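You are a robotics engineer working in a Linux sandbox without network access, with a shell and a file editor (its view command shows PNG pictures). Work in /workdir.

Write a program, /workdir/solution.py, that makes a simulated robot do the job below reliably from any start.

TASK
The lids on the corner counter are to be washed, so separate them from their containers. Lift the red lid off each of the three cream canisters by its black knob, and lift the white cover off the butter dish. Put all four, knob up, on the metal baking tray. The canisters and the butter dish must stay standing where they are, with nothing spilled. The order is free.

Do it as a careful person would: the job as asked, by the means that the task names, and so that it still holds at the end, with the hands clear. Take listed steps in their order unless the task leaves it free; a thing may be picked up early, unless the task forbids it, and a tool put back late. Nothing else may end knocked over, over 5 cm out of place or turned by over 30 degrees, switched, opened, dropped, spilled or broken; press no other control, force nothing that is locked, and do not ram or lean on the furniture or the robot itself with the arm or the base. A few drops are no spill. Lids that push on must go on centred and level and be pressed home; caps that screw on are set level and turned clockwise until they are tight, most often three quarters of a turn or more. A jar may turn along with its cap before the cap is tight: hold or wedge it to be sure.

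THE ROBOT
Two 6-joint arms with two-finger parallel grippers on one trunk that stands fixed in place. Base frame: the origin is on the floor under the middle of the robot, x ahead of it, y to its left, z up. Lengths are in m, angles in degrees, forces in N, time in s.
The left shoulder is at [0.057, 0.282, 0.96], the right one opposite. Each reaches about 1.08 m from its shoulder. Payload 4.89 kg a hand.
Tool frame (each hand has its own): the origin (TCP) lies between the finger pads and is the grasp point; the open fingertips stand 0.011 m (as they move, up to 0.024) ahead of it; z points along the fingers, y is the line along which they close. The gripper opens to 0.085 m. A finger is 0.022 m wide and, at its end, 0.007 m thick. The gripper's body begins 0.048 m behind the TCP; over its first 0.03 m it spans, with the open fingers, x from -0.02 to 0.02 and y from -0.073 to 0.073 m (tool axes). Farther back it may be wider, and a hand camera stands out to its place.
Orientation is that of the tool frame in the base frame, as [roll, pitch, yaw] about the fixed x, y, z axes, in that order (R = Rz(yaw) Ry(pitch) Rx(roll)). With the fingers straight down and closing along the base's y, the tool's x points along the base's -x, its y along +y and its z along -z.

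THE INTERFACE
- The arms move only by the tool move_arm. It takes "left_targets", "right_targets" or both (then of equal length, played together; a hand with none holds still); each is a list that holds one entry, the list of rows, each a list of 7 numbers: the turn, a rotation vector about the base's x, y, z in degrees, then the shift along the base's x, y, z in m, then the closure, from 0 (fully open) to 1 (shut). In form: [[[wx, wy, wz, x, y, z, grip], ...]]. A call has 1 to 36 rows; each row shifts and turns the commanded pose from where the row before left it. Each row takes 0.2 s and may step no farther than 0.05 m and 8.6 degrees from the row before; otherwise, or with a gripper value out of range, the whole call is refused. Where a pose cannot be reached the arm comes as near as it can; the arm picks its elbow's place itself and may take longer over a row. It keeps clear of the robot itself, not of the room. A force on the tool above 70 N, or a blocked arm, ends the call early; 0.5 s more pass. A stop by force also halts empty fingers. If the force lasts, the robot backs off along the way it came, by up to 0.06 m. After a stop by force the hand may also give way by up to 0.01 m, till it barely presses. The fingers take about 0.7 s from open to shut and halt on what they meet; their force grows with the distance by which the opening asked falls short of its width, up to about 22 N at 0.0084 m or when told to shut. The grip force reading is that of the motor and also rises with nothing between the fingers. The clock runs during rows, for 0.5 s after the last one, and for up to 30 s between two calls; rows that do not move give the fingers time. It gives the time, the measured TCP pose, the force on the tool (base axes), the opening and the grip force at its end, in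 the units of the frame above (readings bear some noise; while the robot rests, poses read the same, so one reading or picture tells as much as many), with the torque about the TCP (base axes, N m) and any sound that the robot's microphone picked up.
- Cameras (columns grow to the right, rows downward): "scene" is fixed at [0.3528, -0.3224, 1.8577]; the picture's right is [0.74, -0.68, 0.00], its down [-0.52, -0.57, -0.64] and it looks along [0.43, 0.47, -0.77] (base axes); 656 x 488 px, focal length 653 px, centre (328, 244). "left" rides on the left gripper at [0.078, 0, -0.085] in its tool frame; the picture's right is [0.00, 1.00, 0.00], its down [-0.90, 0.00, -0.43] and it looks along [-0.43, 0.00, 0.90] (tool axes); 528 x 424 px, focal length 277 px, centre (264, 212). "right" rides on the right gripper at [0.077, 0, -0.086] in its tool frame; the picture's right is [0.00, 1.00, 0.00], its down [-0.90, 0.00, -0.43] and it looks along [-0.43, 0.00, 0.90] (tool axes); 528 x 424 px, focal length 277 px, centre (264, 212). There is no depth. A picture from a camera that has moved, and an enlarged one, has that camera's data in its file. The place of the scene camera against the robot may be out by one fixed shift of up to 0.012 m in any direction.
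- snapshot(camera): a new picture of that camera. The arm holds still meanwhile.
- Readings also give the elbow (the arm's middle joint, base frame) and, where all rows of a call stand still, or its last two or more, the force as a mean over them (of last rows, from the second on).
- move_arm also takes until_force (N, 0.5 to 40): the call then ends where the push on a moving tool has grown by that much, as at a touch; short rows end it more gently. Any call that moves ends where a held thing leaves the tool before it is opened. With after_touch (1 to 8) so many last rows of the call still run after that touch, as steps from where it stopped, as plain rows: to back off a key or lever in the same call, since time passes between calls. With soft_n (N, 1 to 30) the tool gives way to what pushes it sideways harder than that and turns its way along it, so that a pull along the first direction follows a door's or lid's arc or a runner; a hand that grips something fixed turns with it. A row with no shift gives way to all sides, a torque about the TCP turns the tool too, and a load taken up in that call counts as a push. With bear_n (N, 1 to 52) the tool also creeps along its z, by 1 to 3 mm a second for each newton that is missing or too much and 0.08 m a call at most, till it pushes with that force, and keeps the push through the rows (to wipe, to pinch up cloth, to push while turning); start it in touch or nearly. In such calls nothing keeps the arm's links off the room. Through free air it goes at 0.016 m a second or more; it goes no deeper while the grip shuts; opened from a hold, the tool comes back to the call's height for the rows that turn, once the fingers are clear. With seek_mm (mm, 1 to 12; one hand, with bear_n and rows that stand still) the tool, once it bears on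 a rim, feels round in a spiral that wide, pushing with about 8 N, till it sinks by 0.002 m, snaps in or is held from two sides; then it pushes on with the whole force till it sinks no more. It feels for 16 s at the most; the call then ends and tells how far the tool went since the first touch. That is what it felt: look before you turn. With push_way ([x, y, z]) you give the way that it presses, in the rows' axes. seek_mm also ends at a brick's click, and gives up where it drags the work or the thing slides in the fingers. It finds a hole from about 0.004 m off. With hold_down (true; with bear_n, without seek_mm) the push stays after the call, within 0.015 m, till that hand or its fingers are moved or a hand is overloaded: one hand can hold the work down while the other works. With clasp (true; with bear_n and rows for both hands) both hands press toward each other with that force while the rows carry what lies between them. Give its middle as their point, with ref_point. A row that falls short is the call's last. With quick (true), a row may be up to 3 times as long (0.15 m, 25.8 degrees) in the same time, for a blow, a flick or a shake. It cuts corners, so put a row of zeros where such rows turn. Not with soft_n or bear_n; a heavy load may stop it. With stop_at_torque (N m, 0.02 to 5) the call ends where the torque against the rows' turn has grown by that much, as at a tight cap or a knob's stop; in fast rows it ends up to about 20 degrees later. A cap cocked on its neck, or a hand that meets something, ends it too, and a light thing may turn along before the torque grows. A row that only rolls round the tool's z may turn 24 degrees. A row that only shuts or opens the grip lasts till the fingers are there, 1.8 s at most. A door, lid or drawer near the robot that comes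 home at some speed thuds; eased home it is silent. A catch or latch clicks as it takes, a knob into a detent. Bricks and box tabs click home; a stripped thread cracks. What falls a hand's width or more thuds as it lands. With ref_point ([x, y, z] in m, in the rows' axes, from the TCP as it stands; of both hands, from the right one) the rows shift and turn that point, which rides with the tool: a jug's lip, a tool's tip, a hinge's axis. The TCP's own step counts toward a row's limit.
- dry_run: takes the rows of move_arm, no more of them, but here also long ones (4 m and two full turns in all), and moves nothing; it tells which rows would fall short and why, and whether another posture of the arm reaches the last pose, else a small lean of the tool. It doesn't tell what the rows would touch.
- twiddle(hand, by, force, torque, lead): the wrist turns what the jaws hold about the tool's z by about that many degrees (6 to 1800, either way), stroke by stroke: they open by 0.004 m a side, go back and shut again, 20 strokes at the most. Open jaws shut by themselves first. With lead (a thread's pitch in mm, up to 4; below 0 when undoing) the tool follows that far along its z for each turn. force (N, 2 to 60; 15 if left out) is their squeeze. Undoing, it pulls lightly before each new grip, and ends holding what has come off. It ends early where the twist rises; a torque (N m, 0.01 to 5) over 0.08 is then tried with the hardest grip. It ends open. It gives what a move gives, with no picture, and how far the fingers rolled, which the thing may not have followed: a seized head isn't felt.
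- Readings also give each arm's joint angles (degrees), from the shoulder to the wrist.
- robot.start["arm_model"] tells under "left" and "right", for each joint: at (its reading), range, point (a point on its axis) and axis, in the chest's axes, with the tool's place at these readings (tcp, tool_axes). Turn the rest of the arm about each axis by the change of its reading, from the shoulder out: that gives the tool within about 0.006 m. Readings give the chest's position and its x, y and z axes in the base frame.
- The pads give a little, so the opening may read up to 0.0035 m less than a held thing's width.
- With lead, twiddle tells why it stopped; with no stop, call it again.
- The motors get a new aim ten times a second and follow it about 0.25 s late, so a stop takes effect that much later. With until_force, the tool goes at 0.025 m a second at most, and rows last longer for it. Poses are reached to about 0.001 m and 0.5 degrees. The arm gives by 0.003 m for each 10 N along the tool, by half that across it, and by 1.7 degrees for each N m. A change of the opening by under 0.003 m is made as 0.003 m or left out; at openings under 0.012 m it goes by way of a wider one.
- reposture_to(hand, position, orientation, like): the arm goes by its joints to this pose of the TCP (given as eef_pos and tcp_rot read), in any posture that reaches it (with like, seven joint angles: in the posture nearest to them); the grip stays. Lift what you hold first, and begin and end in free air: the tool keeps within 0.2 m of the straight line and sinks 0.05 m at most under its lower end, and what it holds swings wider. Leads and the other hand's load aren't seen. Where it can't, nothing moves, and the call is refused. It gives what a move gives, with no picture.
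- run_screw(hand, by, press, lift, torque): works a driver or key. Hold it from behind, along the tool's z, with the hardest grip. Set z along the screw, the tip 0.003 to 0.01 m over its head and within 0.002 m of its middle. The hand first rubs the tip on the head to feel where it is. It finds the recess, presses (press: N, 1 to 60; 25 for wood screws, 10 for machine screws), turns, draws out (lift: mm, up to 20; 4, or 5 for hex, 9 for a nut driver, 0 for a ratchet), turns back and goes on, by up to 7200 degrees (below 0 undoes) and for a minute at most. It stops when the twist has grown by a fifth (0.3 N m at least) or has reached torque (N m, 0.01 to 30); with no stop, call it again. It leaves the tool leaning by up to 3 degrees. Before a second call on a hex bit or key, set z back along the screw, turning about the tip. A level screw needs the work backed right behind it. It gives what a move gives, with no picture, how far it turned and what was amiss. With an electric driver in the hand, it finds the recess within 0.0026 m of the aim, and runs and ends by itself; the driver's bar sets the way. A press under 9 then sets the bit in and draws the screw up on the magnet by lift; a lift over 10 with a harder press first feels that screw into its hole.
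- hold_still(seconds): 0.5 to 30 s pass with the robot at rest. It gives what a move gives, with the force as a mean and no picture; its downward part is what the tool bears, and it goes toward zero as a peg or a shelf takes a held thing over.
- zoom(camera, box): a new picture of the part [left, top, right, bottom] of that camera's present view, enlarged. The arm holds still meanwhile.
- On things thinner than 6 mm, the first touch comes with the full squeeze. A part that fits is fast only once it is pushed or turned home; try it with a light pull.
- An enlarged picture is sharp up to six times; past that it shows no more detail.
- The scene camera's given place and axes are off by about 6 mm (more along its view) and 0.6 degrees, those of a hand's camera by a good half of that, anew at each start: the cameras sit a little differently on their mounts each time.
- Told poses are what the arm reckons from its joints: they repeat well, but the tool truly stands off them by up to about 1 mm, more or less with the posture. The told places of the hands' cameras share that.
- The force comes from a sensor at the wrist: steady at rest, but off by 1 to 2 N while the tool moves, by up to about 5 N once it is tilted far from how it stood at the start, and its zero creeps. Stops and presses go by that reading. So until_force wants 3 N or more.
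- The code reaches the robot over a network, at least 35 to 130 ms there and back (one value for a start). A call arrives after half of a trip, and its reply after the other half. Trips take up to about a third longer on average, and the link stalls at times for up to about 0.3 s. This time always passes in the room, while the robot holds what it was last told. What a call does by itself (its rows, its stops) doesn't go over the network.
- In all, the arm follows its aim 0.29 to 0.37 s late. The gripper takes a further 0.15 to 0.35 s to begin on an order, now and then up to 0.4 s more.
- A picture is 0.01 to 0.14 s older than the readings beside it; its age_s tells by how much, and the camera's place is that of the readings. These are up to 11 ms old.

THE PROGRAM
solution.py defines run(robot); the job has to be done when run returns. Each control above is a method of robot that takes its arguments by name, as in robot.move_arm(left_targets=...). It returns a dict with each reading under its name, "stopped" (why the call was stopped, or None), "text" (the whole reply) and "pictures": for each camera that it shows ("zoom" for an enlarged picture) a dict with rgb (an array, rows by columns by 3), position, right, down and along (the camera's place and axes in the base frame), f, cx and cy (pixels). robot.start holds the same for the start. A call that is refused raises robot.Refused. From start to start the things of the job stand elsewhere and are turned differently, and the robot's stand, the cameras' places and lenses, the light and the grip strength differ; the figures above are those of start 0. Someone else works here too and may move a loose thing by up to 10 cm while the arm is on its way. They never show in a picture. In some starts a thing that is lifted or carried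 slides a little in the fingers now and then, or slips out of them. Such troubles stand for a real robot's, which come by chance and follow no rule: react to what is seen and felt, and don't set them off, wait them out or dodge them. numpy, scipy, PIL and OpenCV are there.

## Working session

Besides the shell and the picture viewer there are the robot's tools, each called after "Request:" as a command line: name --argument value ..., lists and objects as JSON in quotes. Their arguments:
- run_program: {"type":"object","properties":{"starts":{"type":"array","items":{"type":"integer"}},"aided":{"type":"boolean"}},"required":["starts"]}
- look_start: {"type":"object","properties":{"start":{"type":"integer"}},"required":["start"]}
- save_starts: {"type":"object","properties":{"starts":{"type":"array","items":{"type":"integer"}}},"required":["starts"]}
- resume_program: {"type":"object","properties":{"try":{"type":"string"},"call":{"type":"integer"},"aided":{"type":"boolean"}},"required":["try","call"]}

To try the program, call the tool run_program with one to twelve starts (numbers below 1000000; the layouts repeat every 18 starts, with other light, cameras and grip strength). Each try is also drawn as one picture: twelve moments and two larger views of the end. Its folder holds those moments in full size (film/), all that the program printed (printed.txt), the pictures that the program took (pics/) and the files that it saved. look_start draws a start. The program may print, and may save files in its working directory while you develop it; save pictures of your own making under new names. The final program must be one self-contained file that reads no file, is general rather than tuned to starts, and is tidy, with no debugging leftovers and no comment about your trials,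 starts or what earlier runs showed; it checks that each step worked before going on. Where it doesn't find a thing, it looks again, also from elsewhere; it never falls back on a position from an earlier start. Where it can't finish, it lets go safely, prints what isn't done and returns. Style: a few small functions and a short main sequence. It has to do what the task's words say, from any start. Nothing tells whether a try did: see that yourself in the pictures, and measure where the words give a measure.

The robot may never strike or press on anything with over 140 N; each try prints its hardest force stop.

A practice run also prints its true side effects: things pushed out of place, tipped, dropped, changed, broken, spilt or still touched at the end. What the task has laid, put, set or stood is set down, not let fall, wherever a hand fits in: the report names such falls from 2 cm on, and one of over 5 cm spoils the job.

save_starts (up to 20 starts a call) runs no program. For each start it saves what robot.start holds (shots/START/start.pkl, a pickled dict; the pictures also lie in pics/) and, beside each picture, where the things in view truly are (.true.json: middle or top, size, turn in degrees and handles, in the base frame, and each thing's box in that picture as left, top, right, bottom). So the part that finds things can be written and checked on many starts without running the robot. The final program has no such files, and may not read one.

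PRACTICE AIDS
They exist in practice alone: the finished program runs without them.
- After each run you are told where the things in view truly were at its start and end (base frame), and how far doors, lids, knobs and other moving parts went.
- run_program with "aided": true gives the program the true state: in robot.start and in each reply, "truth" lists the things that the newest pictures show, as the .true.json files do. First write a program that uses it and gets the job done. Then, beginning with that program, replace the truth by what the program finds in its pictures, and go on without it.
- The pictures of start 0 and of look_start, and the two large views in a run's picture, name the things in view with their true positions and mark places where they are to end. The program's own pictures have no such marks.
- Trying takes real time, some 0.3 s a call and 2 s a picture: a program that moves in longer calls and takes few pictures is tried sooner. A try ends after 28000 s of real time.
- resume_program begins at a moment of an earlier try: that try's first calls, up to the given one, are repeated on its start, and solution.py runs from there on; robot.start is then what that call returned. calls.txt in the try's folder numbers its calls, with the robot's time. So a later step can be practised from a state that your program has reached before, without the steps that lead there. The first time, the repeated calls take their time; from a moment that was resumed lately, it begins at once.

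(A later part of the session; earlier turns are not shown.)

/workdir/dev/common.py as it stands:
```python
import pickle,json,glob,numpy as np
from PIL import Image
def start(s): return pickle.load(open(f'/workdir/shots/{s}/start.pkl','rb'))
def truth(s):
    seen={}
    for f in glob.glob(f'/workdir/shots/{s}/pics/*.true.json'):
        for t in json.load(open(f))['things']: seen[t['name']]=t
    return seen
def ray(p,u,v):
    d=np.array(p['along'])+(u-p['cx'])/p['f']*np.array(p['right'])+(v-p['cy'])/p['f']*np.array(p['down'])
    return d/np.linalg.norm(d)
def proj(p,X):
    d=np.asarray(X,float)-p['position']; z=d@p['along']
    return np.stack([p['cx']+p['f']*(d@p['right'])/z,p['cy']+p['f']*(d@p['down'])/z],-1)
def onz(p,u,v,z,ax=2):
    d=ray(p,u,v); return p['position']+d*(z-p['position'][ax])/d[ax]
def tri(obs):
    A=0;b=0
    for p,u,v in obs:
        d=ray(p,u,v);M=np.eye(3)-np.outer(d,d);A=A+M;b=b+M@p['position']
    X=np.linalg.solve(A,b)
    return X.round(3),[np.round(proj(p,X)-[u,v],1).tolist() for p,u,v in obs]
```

View /workdir/dev/a.png

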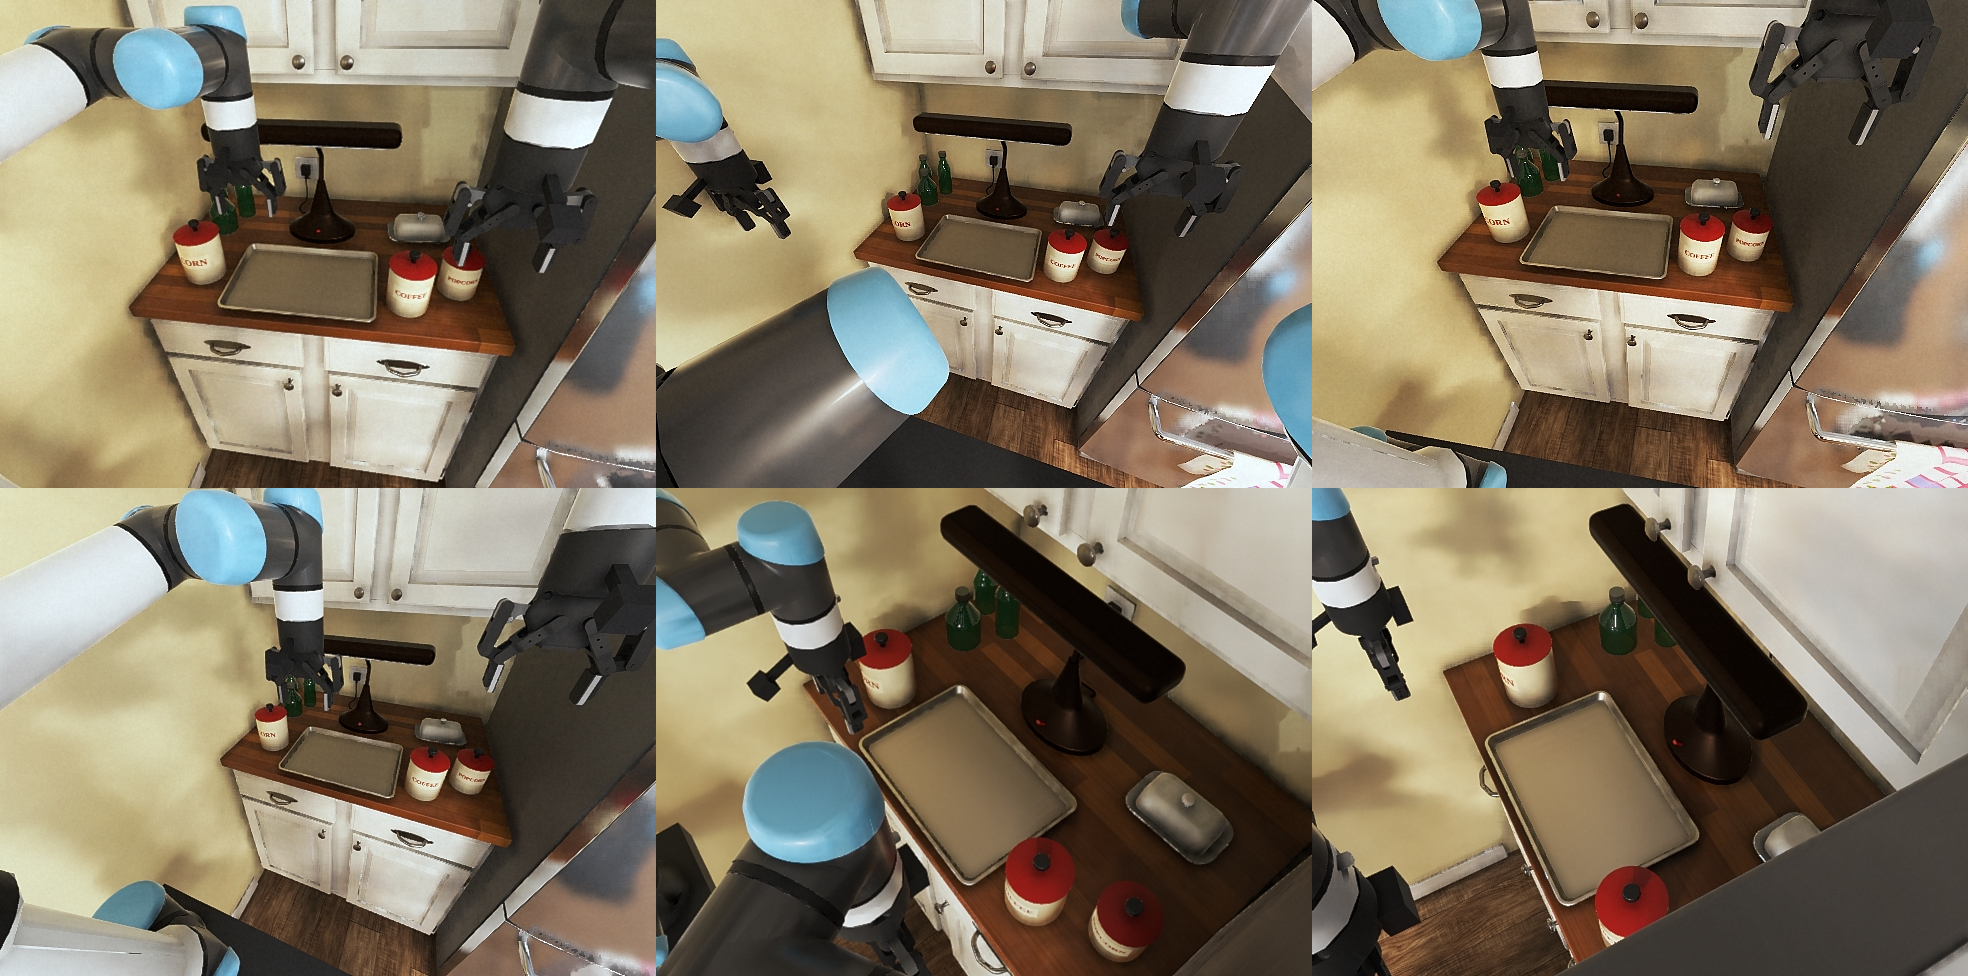

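```bash
cd /workdir; cat >> dev/common.py <<'E'
import cv2
def ortho(p,z,x0=0.3,x1=1.2,y0=-0.45,y1=0.75,res=0.0015):
    xs=np.arange(x1,x0,-res);ys=np.arange(y1,y0,-res)
    X,Y=np.meshgrid(xs,ys,indexing='ij')
    uv=proj(p,np.stack([X,Y,0*X+z],-1)).astype(np.float32)
    im=cv2.remap(p['rgb'],uv[...,0]-.5,uv[...,1]-.5,cv2.INTER_LINEAR)
    im=(255*(im/255.)**0.7).astype(np.uint8)
    for x in np.arange(np.ceil(x0*10)/10,x1,0.1):
        r=int((x1-x)/res);im[r,::4]=(0,255,255);cv2.putText(im,f'{x:.1f}',(0,r),0,0.4,(0,255,255))
    for y in np.arange(np.ceil(y0*10)/10,y1,0.1):
        c=int((y1-y)/res);im[::4,c]=(0,255,255);cv2.putText(im,f'{y:.1f}',(c,12),0,0.4,(0,255,255))
    return im
E
python3 -c "
import sys;sys.path.insert(0,'dev')
from common import *
for s in range(38):
    d=start(s);print(s,d['left_joint angles'],d['right_joint angles'])
a=[ortho(start(s)['pictures'][c],0.91) for s,c in [(7,'scene'),(16,'scene'),(2,'left'),(0,'right')]]
Image.fromarray(np.vstack([np.hstack(a[:2]),np.hstack(a[2:])])).save('dev/a.png')
P={s:start(s)['pictures']['scene'] for s in [0,7,11,14,15,16,31,33,26,30]}
print('lamp front right top',tri([(P[0],445,203),(P[7],1108-656,1099-976),(P[11],1757-1312,120),(P[14],1763-1312,591-488),(P[15],409,1150-976),(P[16],1059-656,1135-976),(P[31],1153-656,700-488),(P[33],1762-1312,738-488)]))
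print('lamp back right top',tri([(P[0],477,160),(P[14],1776-1312,540-488),(P[15],433,1122-976),(P[16],1083-656,1098-976),(P[31],1185-656,663-488),(P[33],1805-1312,705-488)]))
"

```

```text
0 [1.3, -7.4, 0.0, 87.5, 79.9, 90.0, 1.2] [25.9, -0.9, 0.0, 54.3, 53.3, 90.0, 25.8]
1 [15.8, -6.6, 0.0, 84.5, 77.9, 90.0, 15.8] [23.4, -11.9, 0.0, 84.2, 72.4, 89.8, 23.4]
2 [-0.8, 1.2, 0.0, 81.0, 82.2, 90.0, -0.8] [26.4, 22.1, 0.0, 42.2, 244.3, -90.0, -153.6]
3 [12.7, -8.6, 0.0, 80.9, 72.3, 90.0, 12.7] [22.6, -14.7, 0.0, 94.2, 79.6, 89.9, 22.4]
4 [-4.9, -10.8, 0.0, 81.6, 70.8, 90.0, -4.9] [24.3, -10.2, 0.0, 80.6, 70.3, 90.0, 24.2]
5 [15.1, -7.4, 0.0, 85.8, 78.4, 89.9, 15.1] [22.4, -12.6, 0.0, 83.0, 70.5, 89.9, 22.4]
6 [0.6, -17.7, 0.0, 81.6, 63.8, 90.0, 0.6] [27.7, 21.1, 0.0, 50.4, 251.3, -90.0, -152.2]
7 [-3.1, -10.3, 0.0, 84.8, 74.5, 90.0, -3.1] [28.3, -7.7, 0.0, 90.3, 82.5, 90.0, 28.4]
8 [3.3, -5.9, 0.0, 88.0, 82.1, 90.0, 3.3] [28.1, -7.3, 0.0, 84.2, 77.0, 90.0, 28.1]
9 [-0.4, -8.5, 0.0, 85.4, 77.0, 90.0, -0.4] [30.2, -3.5, 0.0, 76.0, 72.4, 89.9, 30.1]
10 [-3.1, -10.2, 0.0, 84.2, 74.1, 90.0, -3.2] [28.2, -8.1, 0.0, 90.7, 82.7, 90.0, 28.1]
11 [1.4, -6.5, 0.0, 82.0, 75.6, 90.0, 1.4] [28.8, -3.7, 0.0, 71.7, 68.0, 89.9, 28.9]
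12 [10.1, -9.9, 0.0, 77.8, 67.8, 89.9, 10.0] [25.6, -1.3, 0.0, 54.6, 53.3, 90.0, 25.6]
13 [18.9, -15.2, 0.0, 80.9, 65.7, 90.0, 19.0] [29.4, -6.4, 0.0, 87.5, 81.2, 89.9, 29.4]
14 [-7.3, -13.6, 0.0, 87.3, 73.7, 90.0, -7.2] [30.2, -5.1, 0.0, 84.9, 79.8, 90.0, 30.2]
15 [11.1, -9.2, 0.0, 78.1, 68.8, 90.0, 11.0] [29.5, -6.1, 0.0, 86.8, 80.9, 90.0, 29.5]
16 [-7.9, -5.2, 0.0, 79.1, 74.0, 90.0, -7.9] [31.6, -0.7, 0.0, 70.2, 69.5, 90.0, 31.6]
17 [-13.9, 2.8, 0.0, 80.0, 82.8, 90.0, -14.0] [29.6, -6.2, 0.0, 89.1, 82.9, 90.0, 29.7]
18 [0.4, -7.1, 0.0, 81.7, 74.6, 90.1, 0.5] [24.9, -9.0, 0.0, 77.9, 68.9, 90.0, 24.9]
19 [2.2, -5.4, 0.0, 79.9, 74.5, 90.0, 2.3] [24.8, -11.0, 0.0, 86.0, 75.1, 90.0, 24.8]
20 [4.6, -15.1, 0.0, 81.6, 66.6, 89.9, 4.4] [28.4, -4.4, 0.0, 72.7, 68.3, 90.0, 28.4]
21 [7.2, -1.4, 0.0, 79.4, 77.9, 90.0, 7.2] [22.1, -12.7, 0.0, 82.3, 69.6, 89.9, 22.2]
22 [1.9, -6.8, 0.0, 86.2, 79.3, 90.0, 1.9] [29.6, -3.1, 0.0, 71.5, 68.5, 90.0, 29.6]
23 [8.1, -1.2, 0.0, 82.9, 81.8, 90.0, 8.1] [29.2, -3.0, 0.0, 70.0, 67.0, 90.0, 29.1]
24 [-0.2, -8.5, 0.0, 86.0, 77.6, 90.0, -0.2] [25.7, -1.1, 0.0, 54.4, 53.3, 90.0, 25.8]
25 [-1.9, -8.9, 0.0, 82.4, 73.5, 90.0, -1.9] [30.6, -3.1, 0.0, 75.9, 72.6, 90.3, 30.3]
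26 [-60.8, -34.0, 0.0, 105.6, 71.6, 90.1, -60.8] [26.2, 22.4, 0.0, 40.7, 243.0, -90.0, -153.8]
27 [-4.3, -6.8, 0.0, 85.0, 78.3, 90.0, -4.3] [25.1, -11.5, 0.0, 90.4, 79.0, 90.0, 25.0]
28 [3.7, -5.7, 0.0, 88.8, 83.2, 90.0, 3.7] [25.5, -1.3, 0.0, 54.6, 53.3, 90.0, 25.5]
29 [10.3, -10.3, 0.0, 79.8, 69.6, 90.0, 10.3] [30.0, -4.6, 0.0, 80.8, 76.2, 90.0, 30.1]
30 [2.4, -5.9, 0.0, 83.1, 77.2, 90.0, 2.3] [25.7, -1.0, 0.0, 54.3, 53.4, 89.9, 25.8]
31 [3.3, -4.8, 0.0, 81.2, 76.2, 89.9, 3.4] [31.4, -1.3, 0.0, 71.5, 70.2, 90.0, 31.4]
32 [8.8, -11.3, 0.0, 79.7, 68.4, 90.0, 8.7] [27.9, 1.6, 0.0, 51.7, 53.3, 90.0, 28.0]
33 [-6.6, -12.6, 0.0, 84.5, 72.0, 90.0, -6.6] [25.8, -0.9, 0.0, 54.2, 53.3, 90.1, 25.8]
34 [-4.1, -11.1, 0.0, 85.1, 74.1, 90.0, -4.1] [30.4, -2.5, 0.0, 72.4, 69.9, 90.0, 30.4]
35 [4.6, -4.7, 0.0, 86.6, 81.9, 90.0, 4.5] [30.0, -2.5, 0.0, 71.2, 68.6, 90.0, 30.1]
36 [-3.5, -9.7, 0.0, 80.7, 71.0, 90.0, -3.5] [29.1, -3.1, 0.0, 70.3, 67.2, 90.0, 29.1]
37 [7.7, -12.9, 0.0, 82.1, 69.4, 89.9, 7.7] [25.9, -9.8, 0.0, 86.2, 76.3, 90.0, 25.9]
lamp front right top (array([ 0.847, -0.002,  1.246]), [[-2.4, 1.3], [-6.4, -5.0], [8.0, -6.6], [0.9, -1.5], [3.8, 4.5], [1.4, 3.8], [-11.9, -7.0], [-0.8, 4.7]])
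lamp back right top (array([ 9.130e-01, -1.000e-03,  1.276e+00]), [[1.4, 2.6], [5.6, -1.7], [4.4, -1.2], [-4.1, 0.8], [-8.5, -5.6], [0.6, 4.5]])
```

View /workdir/dev/a.png

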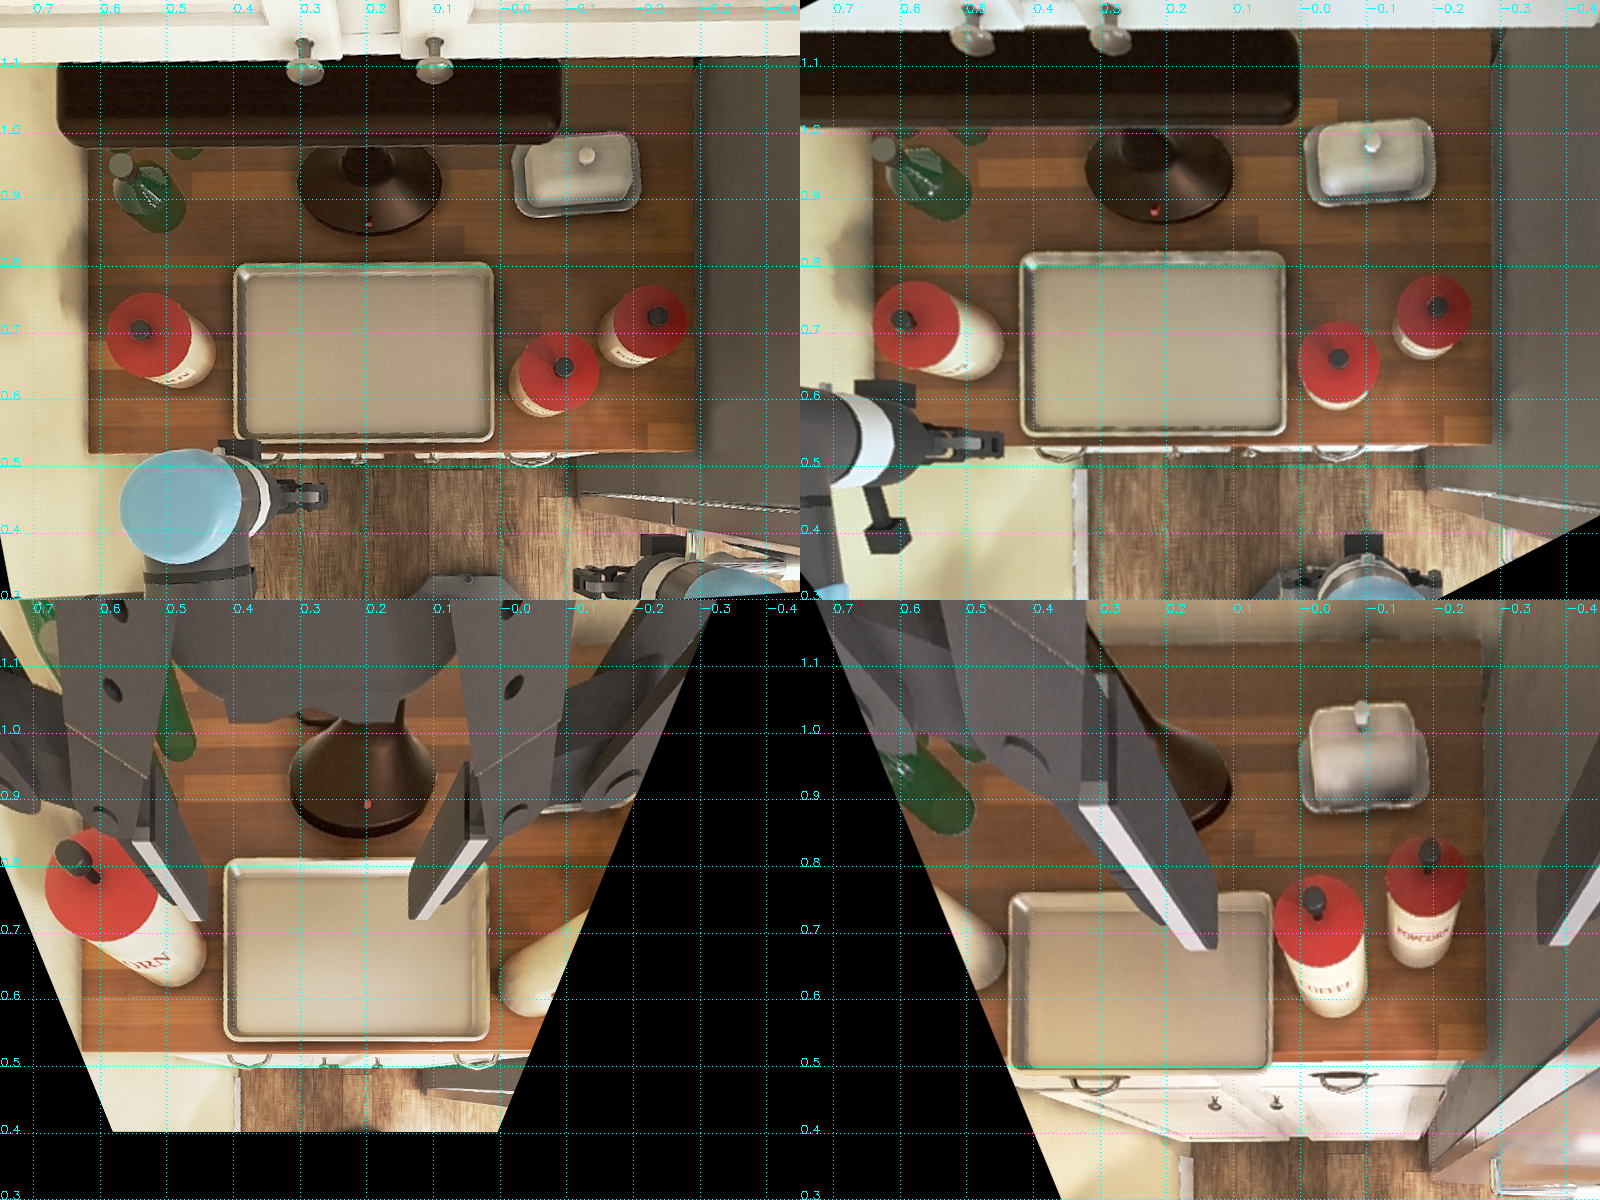

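```bash
cd /workdir; cat > dev/kin.py <<'E'
import numpy as np
from scipy.spatial.transform import Rotation as Rot
BASE=np.array([0.06,0.42,0.96]); UP=np.array([0,0,1.])
def axes(pose):
    # pose: x,y,z,heading,tilt (deg). tool x at heading when upright; tilt>0 swings the fingers toward heading (camera on top)
    h,t=np.radians(pose[...,3]),np.radians(pose[...,4])
    f=np.stack([np.cos(h),np.sin(h),0*h],-1)
    z=f*np.sin(t)[...,None]-UP*np.cos(t)[...,None]
    x=f*np.cos(t)[...,None]+UP*np.sin(t)[...,None]
    return x,np.cross(z,x),z
def ik(pose):
    x,y,z=axes(pose); P=pose[...,:3]
    W=P-0.242*z; d=W-BASE
    r=np.hypot(d[...,0],d[...,1])
    th=np.arctan2(d[...,1],d[...,0])+np.arcsin(np.clip(0.134/r,-1,1))
    Rr=np.stack([np.cos(th),np.sin(th),0*th],-1);L=np.cross(UP,Rr)
    dot=lambda a,b:(a*b).sum(-1)
    q6=np.arccos(-dot(z,L)); phi=np.arctan2(-z[...,2],dot(z,Rr))
    u=lambda a:Rr*np.sin(a)[...,None]+UP*np.cos(a)[...,None]
    W2=W-0.1*u(phi); a,b=dot(W2-BASE,Rr),(W2-BASE)[...,2]
    D=np.hypot(a,b)
    q4=np.arccos(np.clip((D**2-.425**2-.392**2)/(2*.425*.392),-1,1))
    q2=np.arctan2(a,b)-np.arctan2(.392*np.sin(q4),.425+.392*np.cos(q4))
    q7=np.arctan2(dot(y,u(phi)),-dot(x,u(phi)))
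    q=np.degrees(np.stack([-th,q2,q4,q2+q4-phi+np.pi/2,q6,q7],-1))
    E=BASE+.425*u(q2)
    return q,.817-D,dict(L=L,E=E,W2=W2,W=W,u=u(phi),x=x,y=y,z=z,P=P)
def spheres(pose,open_=0.06):
    q,slack,k=ik(pose);L=k['L'];S=[];N=[]
    def cap(n,a,b,r,m):
        for s in np.linspace(0,1,m): S.append((a+(b-a)*s,r));N.append(n)
    W1=k['W2']+.127*L
    cap('upper',BASE-.138*L,k['E']-.138*L,.055,6)
    cap('elbow',k['E']-.147*L,k['E']-.027*L,.058,4)
    cap('fore',k['E']-.007*L,W1,.04,10)
    cap('w1',W1+.02*L,k['W2'],.042,5)
    cap('w2',k['W2']-.02*k['u'],k['W'],.042,5)
    cap('w3',k['W']-.02*k['z'],k['W']+.14*k['z'],.042,6)
    T=lambda a,b,c:k['P']+a*k['x']+b*k['y']+c*k['z']
    cap('knuckle',T(0,-.05,-.065),T(0,.05,-.065),.025,4)
    cap('cam',T(.04,0,-.11),T(.085,0,-.095),.028,2)
    cap('plug',T(-.04,-.015,-.11),T(-.04,.015,-.11),.025,2)
    return q,slack,np.stack([s[0] for s in S],-2),np.array([s[1] for s in S]),N
def world(dy=0,lids=True):
    B={'counter':([.52,-.285,0],[1.2,.63,.91]),'wall':([-1,.63,0],[2,1,3]),'back':([1.14,-1,0],[2,1,3]),'fridge':([.38,-1.2,0],[1.2,-.29,1.8]),
       'cab':([.83,-.3,1.385],[1.2,.7,2.3]),'cabknob':([.8,.1,1.40],[.85,.25,1.45]),'lamp':([.84,-.012,1.215],[.93,.52,1.275])}
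    C={'lampbase':(.925,.21,.105,.95),'lampneck':(.95,.21,.05,1.25),'bottle':(.901,.53,.045,1.06),'b2':(1.0,.52,.07,1.12),
       'corn':(.68,.5,.057,1.05 if lids else 1.04),'coffee':(.63,-.05,.054,1.04 if lids else 1.03),'pop':(.7,-.18,.05,1.02 if lids else 1.01)}
    if lids:C.update(k1=(.68,.5,.014,1.078),k2=(.63,-.05,.014,1.068),k3=(.7,-.18,.014,1.048))
    return {k:(np.add(a,[0,dy,0]),np.add(b,[0,dy,0])) for k,(a,b) in B.items()},{k:(a,b+dy,c,d) for k,(a,b,c,d) in C.items()}
def clear(pose,w,skip=()):
    q,slack,c,r,N=spheres(pose);out=[];names=[]
    for n,(a,b) in w[0].items():
        e=np.maximum(a-c,c-b);out.append(np.linalg.norm(np.maximum(e,0),axis=-1)+np.minimum(e.max(-1),0)-r);names.append(n)
    for n,(x,y,R,t) in w[1].items():
        if n in skip: continue
        e=np.stack([np.hypot(c[...,0]-x,c[...,1]-y)-R,c[...,2]-t],-1);out.append(np.linalg.norm(np.maximum(e,0),axis=-1)+np.minimum(e.max(-1),0)-r);names.append(n)
    o=np.stack(out,-1);f=o.reshape(o.shape[:-2]+(-1,));i=f.argmin(-1)
    return q,slack,f.min(-1),[N[j//len(names)]+'/'+names[j%len(names)] for j in np.ravel(i)]
E
cat > dev/t1.py <<'E'
import sys;sys.path.insert(0,'dev')
from kin import *
from common import *
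np.set_printoptions(suppress=True,precision=3,linewidth=200)
for s in [0,1,26]:
    d=start(s);print(ik(np.array(d['left_eef_pos']+[180,0.]))[0],d['left_joint angles'])
for dy in (0,-.05):
  for lids in (True,False):
    w=world(dy,lids);print('butter',dy,lids)
    for t in (35,40,45,50,55,60,65,70):
        P=np.array([[.941,-.1+dy,.988,h,t] for h in range(-80,20,5)],float)
        q,sl,c,n=clear(P,w)
        print(t,' '.join(f"{int(p[3])}:{1000*a:.0f}/{1000*b:.0f}/{qq[5]:.0f}" for p,a,b,qq in zip(P,sl,c,q) if a>0))
E
python3 dev/t1.py
```

```text
[ 1.309 -7.512 87.59  80.078 90.    -1.309] [1.3, -7.4, 0.0, 87.5, 79.9, 90.0, 1.2]
[ 15.829  -6.568  84.51   77.942  90.    -15.829] [15.8, -6.6, 0.0, 84.5, 77.9, 90.0, 15.8]
[-60.865 -34.023 105.574  71.551  90.     60.865] [-60.8, -34.0, 0.0, 105.6, 71.6, 90.1, -60.8]
butter 0 True
35 -50:1/-30/-154 -45:4/-29/-159 -40:6/-23/-164 -35:7/-17/-169 -30:7/-8/-173 -25:6/3/-178 -20:4/14/177 -15:2/25/172
40 -60:5/-16/-144 -55:11/-16/-150 -50:16/-15/-155 -45:19/-10/-160 -40:21/-4/-164 -35:23/3/-169 -30:23/10/-174 -25:22/18/-178 -20:19/25/177 -15:16/21/173 -10:12/20/168 -5:6/20/163 0:0/22/159
45 -70:2/-0/-135 -65:11/-0/-140 -60:18/-0/-146 -55:24/0/-151 -50:29/3/-156 -45:32/9/-161 -40:35/16/-165 -35:36/24/-170 -30:36/21/-174 -25:35/12/-178 -20:32/4/177 -15:29/-2/173 -10:24/-4/169 -5:18/-4/164 0:11/-2/160 5:3/1/155
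50 -75:3/17/-130 -70:12/17/-137 -65:21/17/-142 -60:28/17/-148 -55:34/18/-153 -50:40/23/-158 -45:43/29/-162 -40:46/37/-166 -35:47/25/-170 -30:47/11/-174 -25:46/-2/-178 -20:43/-14/178 -15:39/-23/174 -10:34/-28/170 -5:27/-27/165 0:20/-25/161 5:12/-23/157 10:2/-17/152
55 -75:10/25/-133 -70:20/32/-139 -65:28/35/-145 -60:36/35/-150 -55:43/38/-155 -50:48/43/-159 -45:52/50/-164 -40:55/40/-168 -35:56/25/-171 -30:56/9/-175 -25:55/-5/-179 -20:52/-19/178 -15:47/-32/174 -10:42/-41/171 -5:35/-47/167 0:27/-47/163 5:18/-42/159 10:8/-33/154
60 -80:5/7/-129 -75:15/21/-136 -70:25/35/-142 -65:33/43/-148 -60:41/41/-153 -55:48/39/-158 -50:54/39/-162 -45:58/41/-165 -40:61/43/-169 -35:63/26/-172 -30:63/10/-176 -25:61/-6/-179 -20:58/-21/178 -15:53/-35/175 -10:47/-45/172 -5:39/-50/168 0:31/-49/165 5:21/-42/161 10:10/-31/157
65 -80:7/-1/-133 -75:17/15/-140 -70:26/23/-146 -65:35/19/-152 -60:43/17/-156 -55:50/16/-160 -50:56/18/-164 -45:61/21/-167 -40:64/25/-171 -35:66/28/-173 -30:66/11/-176 -25:64/-6/-179 -20:61/-22/178 -15:56/-36/176 -10:49/-47/173 -5:41/-51/170 0:32/-48/167 5:22/-39/163 10:11/-27/160
70 -80:6/-7/-138 -75:15/2/-145 -70:24/-4/-151 -65:33/-7/-156 -60:42/-8/-160 -55:49/-7/-164 -50:56/-3/-167 -45:61/2/-170 -40:65/7/-172 -35:67/7/-175 -30:67/6/-177 -25:65/-5/-179 -20:62/-22/179 -15:56/-36/176 -10:49/-46/174 -5:41/-50/172 0:31/-45/169 5:20/-34/166 10:8/-38/163
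butter 0 False
35 -50:1/-30/-154 -45:4/-29/-159 -40:6/-23/-164 -35:7/-17/-169 -30:7/-8/-173 -25:6/3/-178 -20:4/14/177 -15:2/25/172
40 -60:5/-16/-144 -55:11/-16/-150 -50:16/-15/-155 -45:19/-10/-160 -40:21/-4/-164 -35:23/3/-169 -30:23/10/-174 -25:22/18/-178 -20:19/28/177 -15:16/30/173 -10:12/29/168 -5:6/30/163 0:0/31/159
45 -70:2/-0/-135 -65:11/-0/-140 -60:18/-0/-146 -55:24/0/-151 -50:29/3/-156 -45:32/9/-161 -40:35/16/-165 -35:36/24/-170 -30:36/27/-174 -25:35/18/-178 -20:32/12/177 -15:29/7/173 -10:24/6/169 -5:18/6/164 0:11/8/160 5:3/11/155
50 -75:3/17/-130 -70:12/17/-137 -65:21/17/-142 -60:28/17/-148 -55:34/18/-153 -50:40/23/-158 -45:43/29/-162 -40:46/37/-166 -35:47/27/-170 -30:47/14/-174 -25:46/2/-178 -20:43/-8/178 -15:39/-15/174 -10:34/-18/170 -5:27/-17/165 0:20/-15/161 5:12/-13/157 10:2/-8/152
55 -75:10/25/-133 -70:20/32/-139 -65:28/35/-145 -60:36/35/-150 -55:43/38/-155 -50:48/43/-159 -45:52/50/-164 -40:55/40/-168 -35:56/25/-171 -30:56/9/-175 -25:55/-5/-179 -20:52/-19/178 -15:47/-32/174 -10:42/-41/171 -5:35/-41/167 0:27/-39/163 5:18/-37/159 10:8/-30/154
60 -80:5/7/-129 -75:15/21/-136 -70:25/35/-142 -65:33/43/-148 -60:41/41/-153 -55:48/39/-158 -50:54/39/-162 -45:58/41/-165 -40:61/43/-169 -35:63/26/-172 -30:63/10/-176 -25:61/-6/-179 -20:58/-21/178 -15:53/-35/175 -10:47/-45/172 -5:39/-50/168 0:31/-49/165 5:21/-42/161 10:10/-31/157
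65 -80:7/-1/-133 -75:17/15/-140 -70:26/23/-146 -65:35/19/-152 -60:43/17/-156 -55:50/16/-160 -50:56/18/-164 -45:61/21/-167 -40:64/25/-171 -35:66/28/-173 -30:66/11/-176 -25:64/-6/-179 -20:61/-22/178 -15:56/-36/176 -10:49/-47/173 -5:41/-51/170 0:32/-48/167 5:22/-39/163 10:11/-27/160
70 -80:6/-7/-138 -75:15/2/-145 -70:24/-4/-151 -65:33/-7/-156 -60:42/-8/-160 -55:49/-7/-164 -50:56/-3/-167 -45:61/2/-170 -40:65/7/-172 -35:67/7/-175 -30:67/6/-177 -25:65/-5/-179 -20:62/-22/179 -15:56/-36/176 -10:49/-46/174 -5:41/-50/172 0:31/-45/169 5:20/-34/166 10:8/-34/163
butter -0.05 True
35 
40 
45 -50:4/3/-159 -45:7/9/-163 -40:9/16/-168 -35:10/24/-172 -30:9/25/-176 -25:8/15/180 -20:5/6/175 -15:0/0/171
50 -60:5/17/-151 -55:11/18/-155 -50:15/23/-160 -45:18/29/-164 -40:20/37/-169 -35:21/29/-173 -30:20/15/-177 -25:18/2/180 -20:15/-11/176 -15:11/-20/172 -10:5/-26/168
55 -65:6/30/-148 -60:13/35/-153 -55:19/38/-157 -50:24/43/-162 -45:27/50/-166 -40:29/44/-170 -35:30/28/-173 -30:29/13/-177 -25:27/-2/180 -20:23/-16/176 -15:18/-29/172 -10:12/-39/169 -5:5/-46/165
60 -70:2/25/-146 -65:11/32/-151 -60:18/38/-156 -55:24/36/-160 -50:29/36/-164 -45:33/37/-167 -40:35/39/-171 -35:36/30/-174 -30:35/13/-177 -25:33/-3/180 -20:29/-18/177 -15:24/-32/173 -10:17/-43/170 -5:9/-49/167
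65 -70:4/20/-149 -65:12/17/-154 -60:20/14/-159 -55:27/13/-162 -50:32/13/-166 -45:36/15/-169 -40:39/19/-172 -35:40/25/-175 -30:39/14/-178 -25:36/-3/180 -20:32/-19/177 -15:27/-34/174 -10:19/-45/171 -5:11/-51/168 0:1/-49/165
70 -70:2/-6/-154 -65:10/-9/-158 -60:19/-11/-162 -55:26/-11/-166 -50:32/-10/-168 -45:37/-5/-171 -40:39/1/-174 -35:41/6/-176 -30:40/6/-178 -25:37/-3/180 -20:33/-20/178 -15:27/-34/175 -10:19/-45/173 -5:10/-50/171
butter -0.05 False
35 
40 
45 -50:4/3/-159 -45:7/9/-163 -40:9/16/-168 -35:10/24/-172 -30:9/30/-176 -25:8/21/180 -20:5/14/175 -15:0/9/171
50 -60:5/17/-151 -55:11/18/-155 -50:15/23/-160 -45:18/29/-164 -40:20/37/-169 -35:21/31/-173 -30:20/18/-177 -25:18/5/180 -20:15/-6/176 -15:11/-13/172 -10:5/-17/168
55 -65:6/30/-148 -60:13/35/-153 -55:19/38/-157 -50:24/43/-162 -45:27/50/-166 -40:29/44/-170 -35:30/28/-173 -30:29/13/-177 -25:27/-2/180 -20:23/-16/176 -15:18/-29/172 -10:12/-39/169 -5:5/-40/165
60 -70:2/25/-146 -65:11/32/-151 -60:18/38/-156 -55:24/36/-160 -50:29/36/-164 -45:33/37/-167 -40:35/39/-171 -35:36/30/-174 -30:35/13/-177 -25:33/-3/180 -20:29/-18/177 -15:24/-32/173 -10:17/-43/170 -5:9/-49/167
65 -70:4/20/-149 -65:12/17/-154 -60:20/14/-159 -55:27/13/-162 -50:32/13/-166 -45:36/15/-169 -40:39/19/-172 -35:40/25/-175 -30:39/14/-178 -25:36/-3/180 -20:32/-19/177 -15:27/-34/174 -10:19/-45/171 -5:11/-51/168 0:1/-49/165
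70 -70:2/-6/-154 -65:10/-9/-158 -60:19/-11/-162 -55:26/-11/-166 -50:32/-10/-168 -45:37/-5/-171 -40:39/1/-174 -35:41/6/-176 -30:40/6/-178 -25:37/-3/180 -20:33/-20/178 -15:27/-34/175 -10:19/-45/173 -5:10/-50/171
```

```bash
cd /workdir; sed -i 's/q7=np.arctan2(dot(y,u(phi)),/q7=np.arctan2(-dot(y,u(phi)),/' dev/kin.py; cat > dev/t2.py <<'E'
import sys;sys.path.insert(0,'dev')
from kin import *
np.set_printoptions(suppress=True,precision=3,linewidth=200)
for dy in (0,-.05):
  w=world(dy,True)
  for nm,p in (('corn',(.68,.5,1.072)),('coffee',(.63,-.05,1.062)),('pop',(.7,-.18,1.042))):
    print(nm,dy)
    for t in (-30,-15,0,15,30,45):
      out=[]
      for h in range(30,360,30):
        P=np.array([[p[0],p[1]+dy,p[2]+dz,h,t] for dz in (0,.1)],float)
        q,sl,c,n=clear(P,w,skip=(nm,'k1' if nm=='corn' else 'k2' if nm=='coffee' else 'k3'))
        if sl.min()>0 and abs(q[:,5]).max()<172: out.append(f"{h}:{1000*sl.min():.0f}/{1000*c.min():.0f}")
      print('  ',t,' '.join(out))
E
python3 dev/t2.py
(sed -n '1,26p' dev/kin.py; cat <<'E'
import pickle
def mat(p):
    return np.stack(axes(np.array(p,float)),1)
def run(robot):
    cur=[np.array(robot.start['left_eef_pos']+[180,0.])]
    grip=[0]
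    log=[]
    def go(p,g=None,step=0.04,**kw):
        p=np.array(p,float);a=cur[0]
        if g is not None: grip[0]=g
        n=int(max(np.linalg.norm((p-a)[:3])/step,np.linalg.norm((p-a)[3:])/8,1))+1
        P=np.linspace(a,p,n+1)
        rows=[[*Rot.from_matrix(mat(v)@mat(u).T).as_rotvec(degrees=True),*(v-u)[:3],grip[0]] for u,v in zip(P,P[1:])]
        r=robot.move_arm(left_targets=[[[float(x) for x in row] for row in rows]],**kw)
        cur[0]=p
        print('go',p,'ik',ik(p)[0].round(1),{k:r[k] for k in r if k.startswith('left') or k in('t','stopped')},list(r['pictures']),[k for k in r if not k.startswith(('left','right'))])
        return r
    def snap(name,zoom=None):
        r=robot.snapshot(camera='left');log.append((name,r))
        if zoom: log.append((name+'z',robot.zoom(camera='left',box=zoom)))
        print(name,[(t['name'],t['centre']) for t in r.get('truth',[])] if isinstance(r.get('truth'),list) else r.get('truth'))
    r=go([.5,.2,1.36,180,0]);print(r['text']);snap('survey')
    go([.58,.17,1.36,180,0]);snap('survey2')
    go([.63,-.05,1.17,180,0]);snap('coffee',[164,150,364,310])
    go([.63,-.05,1.17,270,0]);snap('coffee2',[164,150,364,310])
    go([.66,.12,1.15,315,30]);snap('mid')
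    go([.85,-.01,1.08,315,55]);snap('butter')
    go([.895,-.054,1.035,315,55]);snap('butter2',[164,150,364,310])
    go([.941,-.1,.99,315,55],g=0.4);snap('butter3',[164,200,364,360])
    go([.941,-.1,.99,315,55],g=1);print(robot.hold_still(seconds=1)['text']);snap('butter4',[164,200,364,360])
    go([.941,-.1,1.06,315,55],step=0.015);print(robot.hold_still(seconds=1)['text']);snap('butter5')
    log.append(('scene',robot.snapshot(camera='scene')))
    go([.73,.14,1.06,315,55]);snap('butter6')
    go([.73,.14,1.0,315,55],step=0.02);
    go([.73,.14,.97,315,55],step=0.005,until_force=4);snap('butter7')
    pickle.dump(log,open('log.pkl','wb'))
E
) > solution.py
```

```text
corn 0
   -30 60:56/-109 90:113/-113 120:182/-90 150:241/-52 180:270/-9 210:263/34 240:224/67 270:163/79 300:96/42 330:44/-5
   -15 30:75/-47 60:93/-63 90:123/-66 120:157/-55 150:186/-36 180:200/-12 210:197/11 240:178/27 270:147/32 300:114/24 330:86/4
   0 30:134/-17 60:134/-17 90:134/-17 120:134/-17 150:134/-17 180:134/-17 210:134/-17 240:134/-17 270:134/-17 300:134/-17 330:134/-17
   15 30:197/11 60:178/27 90:147/32 120:114/24 150:86/4 180:72/-22 210:75/-47 240:93/-63 270:123/-66 300:157/-55 330:186/-36
   30 30:263/34 60:224/67 90:163/76 120:96/42 150:44/-5 180:18/-28 210:23/-78 240:56/-109 270:113/-113 300:182/-90 330:241/-52
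   45 30:324/52 60:269/101 90:181/85 120:81/22 150:7/-42 240:25/-153 270:104/-157 300:207/-119 330:297/-66
coffee 0
   -30 30:1/45 60:70/69 90:136/125 120:178/138 150:185/123 180:158/102 210:105/86 240:38/77
   -15 30:24/90 60:59/102 90:91/119 120:113/130 150:117/116 180:104/100 210:76/89 240:42/88 270:10/75
   0 30:49/90 60:49/97 90:49/110 120:49/120 150:49/108 180:49/96 210:49/90 240:49/97 270:49/101 300:49/91
   15 30:76/89 60:42/88 90:10/98 210:24/90 240:59/102 270:91/119 300:113/121
   30 30:105/86 60:38/77 210:1/45 240:70/69 270:136/125 300:178/138
   45 30:135/79 60:35/38 240:80/52 270:181/130 300:239/144
pop 0
   -30 90:35/17 120:71/-9 150:73/20 180:42/35
   -15 120:6/23 150:8/48
   0 
   15 300:6/32
   30 270:35/48 300:71/42
   45 30:11/-25 270:80/27 300:127/12
corn -0.05
   -30 30:30/-86 60:67/-118 90:127/-123 120:195/-102 150:251/-66 180:274/-22 210:262/22 240:219/57 270:156/69 300:90/42 330:42/-5
   -15 30:80/-57 60:100/-73 90:131/-77 120:165/-67 150:192/-48 180:204/-24 210:199/-1 240:177/16 270:145/22 300:112/14 330:87/-6
   0 30:137/-28 60:137/-28 90:137/-28 120:137/-28 150:137/-28 180:137/-28 210:137/-28 240:137/-28 270:137/-28 300:137/-28 330:137/-28
   15 30:199/-1 60:177/16 90:145/22 120:112/14 150:87/-6 180:75/-32 210:80/-57 240:100/-73 270:131/-77 300:165/-67 330:192/-48
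   30 30:262/22 60:219/57 90:156/69 120:90/42 150:42/-5 180:21/-36 210:30/-86 240:67/-118 270:127/-123 300:195/-102 330:251/-66
   45 30:321/41 60:261/92 90:169/85 120:71/22 150:3/-42 240:38/-161 270:122/-166 300:226/-131 330:310/-81
coffee -0.05
   -30 60:50/69 90:114/125 120:152/138 150:156/123 180:127/102 210:72/86 240:3/77
   -15 60:35/102 90:67/119 120:87/130 150:89/116 180:74/100 210:46/89 240:11/88
   0 30:22/90 60:22/97 90:22/110 120:22/120 150:22/108 180:22/96 210:22/90 240:22/97 270:22/101 300:22/91
   15 30:46/89 60:11/88 240:35/102 270:67/119 300:87/121
   30 30:72/86 60:3/77 240:50/69 270:114/125 300:152/138
   45 30:98/79 240:64/52 270:161/130 300:213/144
pop -0.05
   -30 90:7/17 120:40/-9 150:40/20 180:7/35
   -15 
   0 
   15 
   30 270:7/48 300:40/42
   45 270:53/27 300:97/12
```

Request:
run_program --starts '[2]' --aided true

```text
start 2: the program crashed; ended at 2 s after 1 calls; force stops 0; side effects: none; picture: runs/003_start2/film.png
truly, at the start (base frame, m): corn lid middle [0.68, 0.5, 1.056], turned 90.0 degrees; baking tray middle [0.675, 0.22, 0.919], turned -90.0 degrees; butter dish lid middle [0.941, -0.1, 0.954], turned -86.0 degrees; coffee lid middle [0.63, -0.05, 1.046], turned 90.0 degrees; popcorn lid middle [0.7, -0.18, 1.026], turned 90.0 degrees; corn canister middle [0.68, 0.5, 0.975], turned -90.0 degrees; desk lamp middle [0.925, 0.255, 1.091], turned -90.0 degrees; left fridge door middle [0.413, -0.504, 1.27], turned to 0.0 degrees (shut 0.0, open 110.0); desk lamp switch middle [0.865, 0.21, 0.948], turned to -0.0 degrees (shut 0.0, open 50.0); coffee canister middle [0.63, -0.05, 0.97], turned -90.0 degrees
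truly, at the end (base frame, m): corn lid middle [0.68, 0.5, 1.056], turned 90.0 degrees; baking tray middle [0.675, 0.22, 0.919], turned -90.0 degrees; butter dish lid middle [0.941, -0.1, 0.954], turned -86.0 degrees; coffee lid middle [0.63, -0.05, 1.046], turned 90.0 degrees; popcorn lid middle [0.7, -0.18, 1.026], turned 90.0 degrees; left fridge door middle [0.413, -0.504, 1.27], turned to 0.0 degrees (shut 0.0, open 110.0); coffee canister middle [0.63, -0.05, 0.97], turned -90.0 degrees
truly, parts that move: left fridge door turns from 0 (shut) to 110 (open) degrees: 0 at the start, 0 to 0 on the way, 0 at the end; desk lamp switch turns from 0 (shut) to 50 (open) degrees: -0 at the start, -0 to -0 on the way, -0 at the end
Traceback (most recent call last):
  File "solution.py", line 48, in run
    r=go([.5,.2,1.36,180,0]);print(r['text']);snap('survey')
  File "solution.py", line 42, in go
    print('go',p,'ik',ik(p)[0].round(1),{k:r[k] for k in r if k.startswith('left') or k in('t','stopped')},list(r['pictures']),[k for k in r if not k.startswith(('left','right'))])
                      ~~~~~^^^
TypeError: 'NoneType' object is not subscriptable
```

```bash
cd /workdir; python3 - <<'E'
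s=open('solution.py').read()
k=open('dev/kin.py').read().split('def spheres')[0]
open('solution.py','w').write(k+s[s.index('import pickle'):])
E
python3 -c "import solution"
```

```text
(no output)
```

Request:
run_program --starts '[2]' --aided true

```text
start 2: the program ran to its end; ended at 28 s after 33 calls; force stops 0; side effects: butter dish cover is still touched; picture: runs/004_start2/film.png
truly, at the start (base frame, m): corn lid middle [0.68, 0.5, 1.056], turned 90.0 degrees; baking tray middle [0.675, 0.22, 0.919], turned -90.0 degrees; butter dish lid middle [0.941, -0.1, 0.954], turned -86.0 degrees; coffee lid middle [0.63, -0.05, 1.046], turned 90.0 degrees; popcorn lid middle [0.7, -0.18, 1.026], turned 90.0 degrees; corn canister middle [0.68, 0.5, 0.975], turned -90.0 degrees; desk lamp middle [0.925, 0.255, 1.091], turned -90.0 degrees; left fridge door middle [0.413, -0.504, 1.27], turned to 0.0 degrees (shut 0.0, open 110.0); desk lamp switch middle [0.865, 0.21, 0.948], turned to -0.0 degrees (shut 0.0, open 50.0); coffee canister middle [0.63, -0.05, 0.97], turned -90.0 degrees
truly, at the end (base frame, m): corn lid middle [0.68, 0.5, 1.056], turned 90.0 degrees; baking tray middle [0.675, 0.22, 0.919], turned -90.0 degrees; butter dish lid middle [0.733, 0.138, 0.953], turned -86.0 degrees; coffee lid middle [0.63, -0.05, 1.046], turned 90.0 degrees; popcorn lid middle [0.7, -0.18, 1.026], turned 90.0 degrees; desk lamp switch middle [0.865, 0.21, 0.948], turned to -0.0 degrees (shut 0.0, open 50.0); coffee canister middle [0.63, -0.05, 0.97], turned -90.0 degrees; desk lamp middle [0.925, 0.255, 1.091], turned -90.0 degrees; corner right drawer middle [0.711, -0.052, 0.773], slid to 0.0 (shut 0.0, open 0.345);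 popcorn canister middle [0.7, -0.18, 0.96], turned -90.0 degrees; butter dish middle [0.941, -0.1, 0.918], turned -86.0 degrees; corner left drawer middle [0.711, 0.409, 0.773], slid to 0.0 (shut 0.0, open 0.345); corn canister middle [0.68, 0.5, 0.975], turned -90.0 degrees; left fridge door middle [0.413, -0.504, 1.27], turned to 0.0 degrees (shut 0.0, open 110.0); old green bottle middle [0.901, 0.53, 0.985], turned -90.0 degrees; old green bottle middle [1.001, 0.49, 1.005], turned -60.0 degrees
truly, parts that move: left fridge door turns from 0 (shut) to 110 (open) degrees: 0 at the start, 0 to 0 on the way, 0 at the end; desk lamp switch turns from 0 (shut) to 50 (open) degrees: -0 at the start, -0 to -0 on the way, -0 at the end; corner right drawer slides from 0 (shut) to 345 (open) mm: 0 at the start, 0 to 0 on the way, 0 at the end; corner left drawer slides from 0 (shut) to 345 (open) mm: 0 at the start, 0 to 0 on the way, 0 at the end
8, 1.026]), ('desk lamp switch', [0.865, 0.21, 0.948]), ('desk lamp', [0.925, 0.255, 1.091]), ('coffee canister', [0.63, -0.05, 0.97]), ('popcorn canister', [0.7, -0.18, 0.96]), ('corner right drawer', [0.711, -0.052, 0.773]), ('butter dish', [0.941, -0.1, 0.918]), ('corn canister', [0.68, 0.5, 0.975]), ('left fridge door', [0.413, -0.504, 1.27]), ('corner left drawer', [0.711, 0.409, 0.773]), ('old green bottle', [0.901, 0.53, 0.985]), ('old green bottle', [1.001, 0.49, 1.005])]
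go [7.30e-01 1.40e-01 1.00e+00 3.15e+02 5.50e+01] ik [  0.6  25.5 109.3 180.4  55.1 150.7] {'stopped': None, 't': 27.2, 'left_eef_pos': [0.7296, 0.14, 1.0], 'left_tcp_rot': [179.9, -55.1, -45.0], 'left_force': [-1.5, -3.8, -0.4], 'left_torque': [0.37, 0.07, 0.38], 'left_gripper_width': 0.0232, 'left_finger_force': 39.6, 'left_joint angles': [0.6, 25.5, 0.0, 109.3, 180.4, 54.9, 150.7], 'left_elbow': [0.2428, 0.411, 1.344], "left joints allow a turn about the tool's z of": [320.0, -20.0]} [] ['stopped', 'text', 't', 'chest position', 'chest axes', 'truth', 'pictures']
go [7.30e-01 1.40e-01 9.70e-01 3.15e+02 5.50e+01] ik [  0.6  28.7 110.3 184.5  55.1 150.7] {'stopped': "stopped in row 3 (left hand): the force on the tool changed by as much as was asked; the commanded pose now lies on the row's line, as far along as the tool got", 't': 28.4, 'left_eef_pos': [0.7291, 0.1403, 0.9972], 'left_tcp_rot': [179.6, -55.2, -44.7], 'left_force': [-0.2, -3.7, 1.1], 'left_torque': [0.23, 0.14, 0.36], 'left_gripper_width': 0.0232, 'left_finger_force': 39.6, 'left_joint angles': [0.5, 25.8, 0.0, 109.5, 180.9, 54.7, 150.8], 'left_elbow': [0.245, 0.411, 1.3431], "left joints allow a turn about the tool's z of": [320.0, -20.0]} [] ['stopped', 'text', 't', 'chest position', 'chest axes', 'stopped in row 3 (left hand)', 'truth', 'pictures']
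butter7 [('corn lid', [0.68, 0.5, 1.056]), ('baking tray', [0.675, 0.22, 0.919]), ('butter dish lid', [0.733, 0.138, 0.953]), ('coffee lid', [0.63, -0.05, 1.046]), ('popcorn lid', [0.7, -0.18, 1.026]), ('desk lamp switch', [0.865, 0.21, 0.948]), ('coffee canister', [0.63, -0.05, 0.97]), ('desk lamp', [0.925, 0.255, 1.091]), ('corner right drawer', [0.711, -0.052, 0.773]), ('popcorn canister', [0.7, -0.18, 0.96]), ('butter dish', [0.941, -0.1, 0.918]), ('corner left drawer', [0.711, 0.409, 0.773]), ('corn canister', [0.68, 0.5, 0.975]), ('left fridge door', [0.413, -0.504, 1.27]), ('old green bottle', [0.901, 0.53, 0.985]), ('old green bottle', [1.001, 0.49, 1.005])]
```

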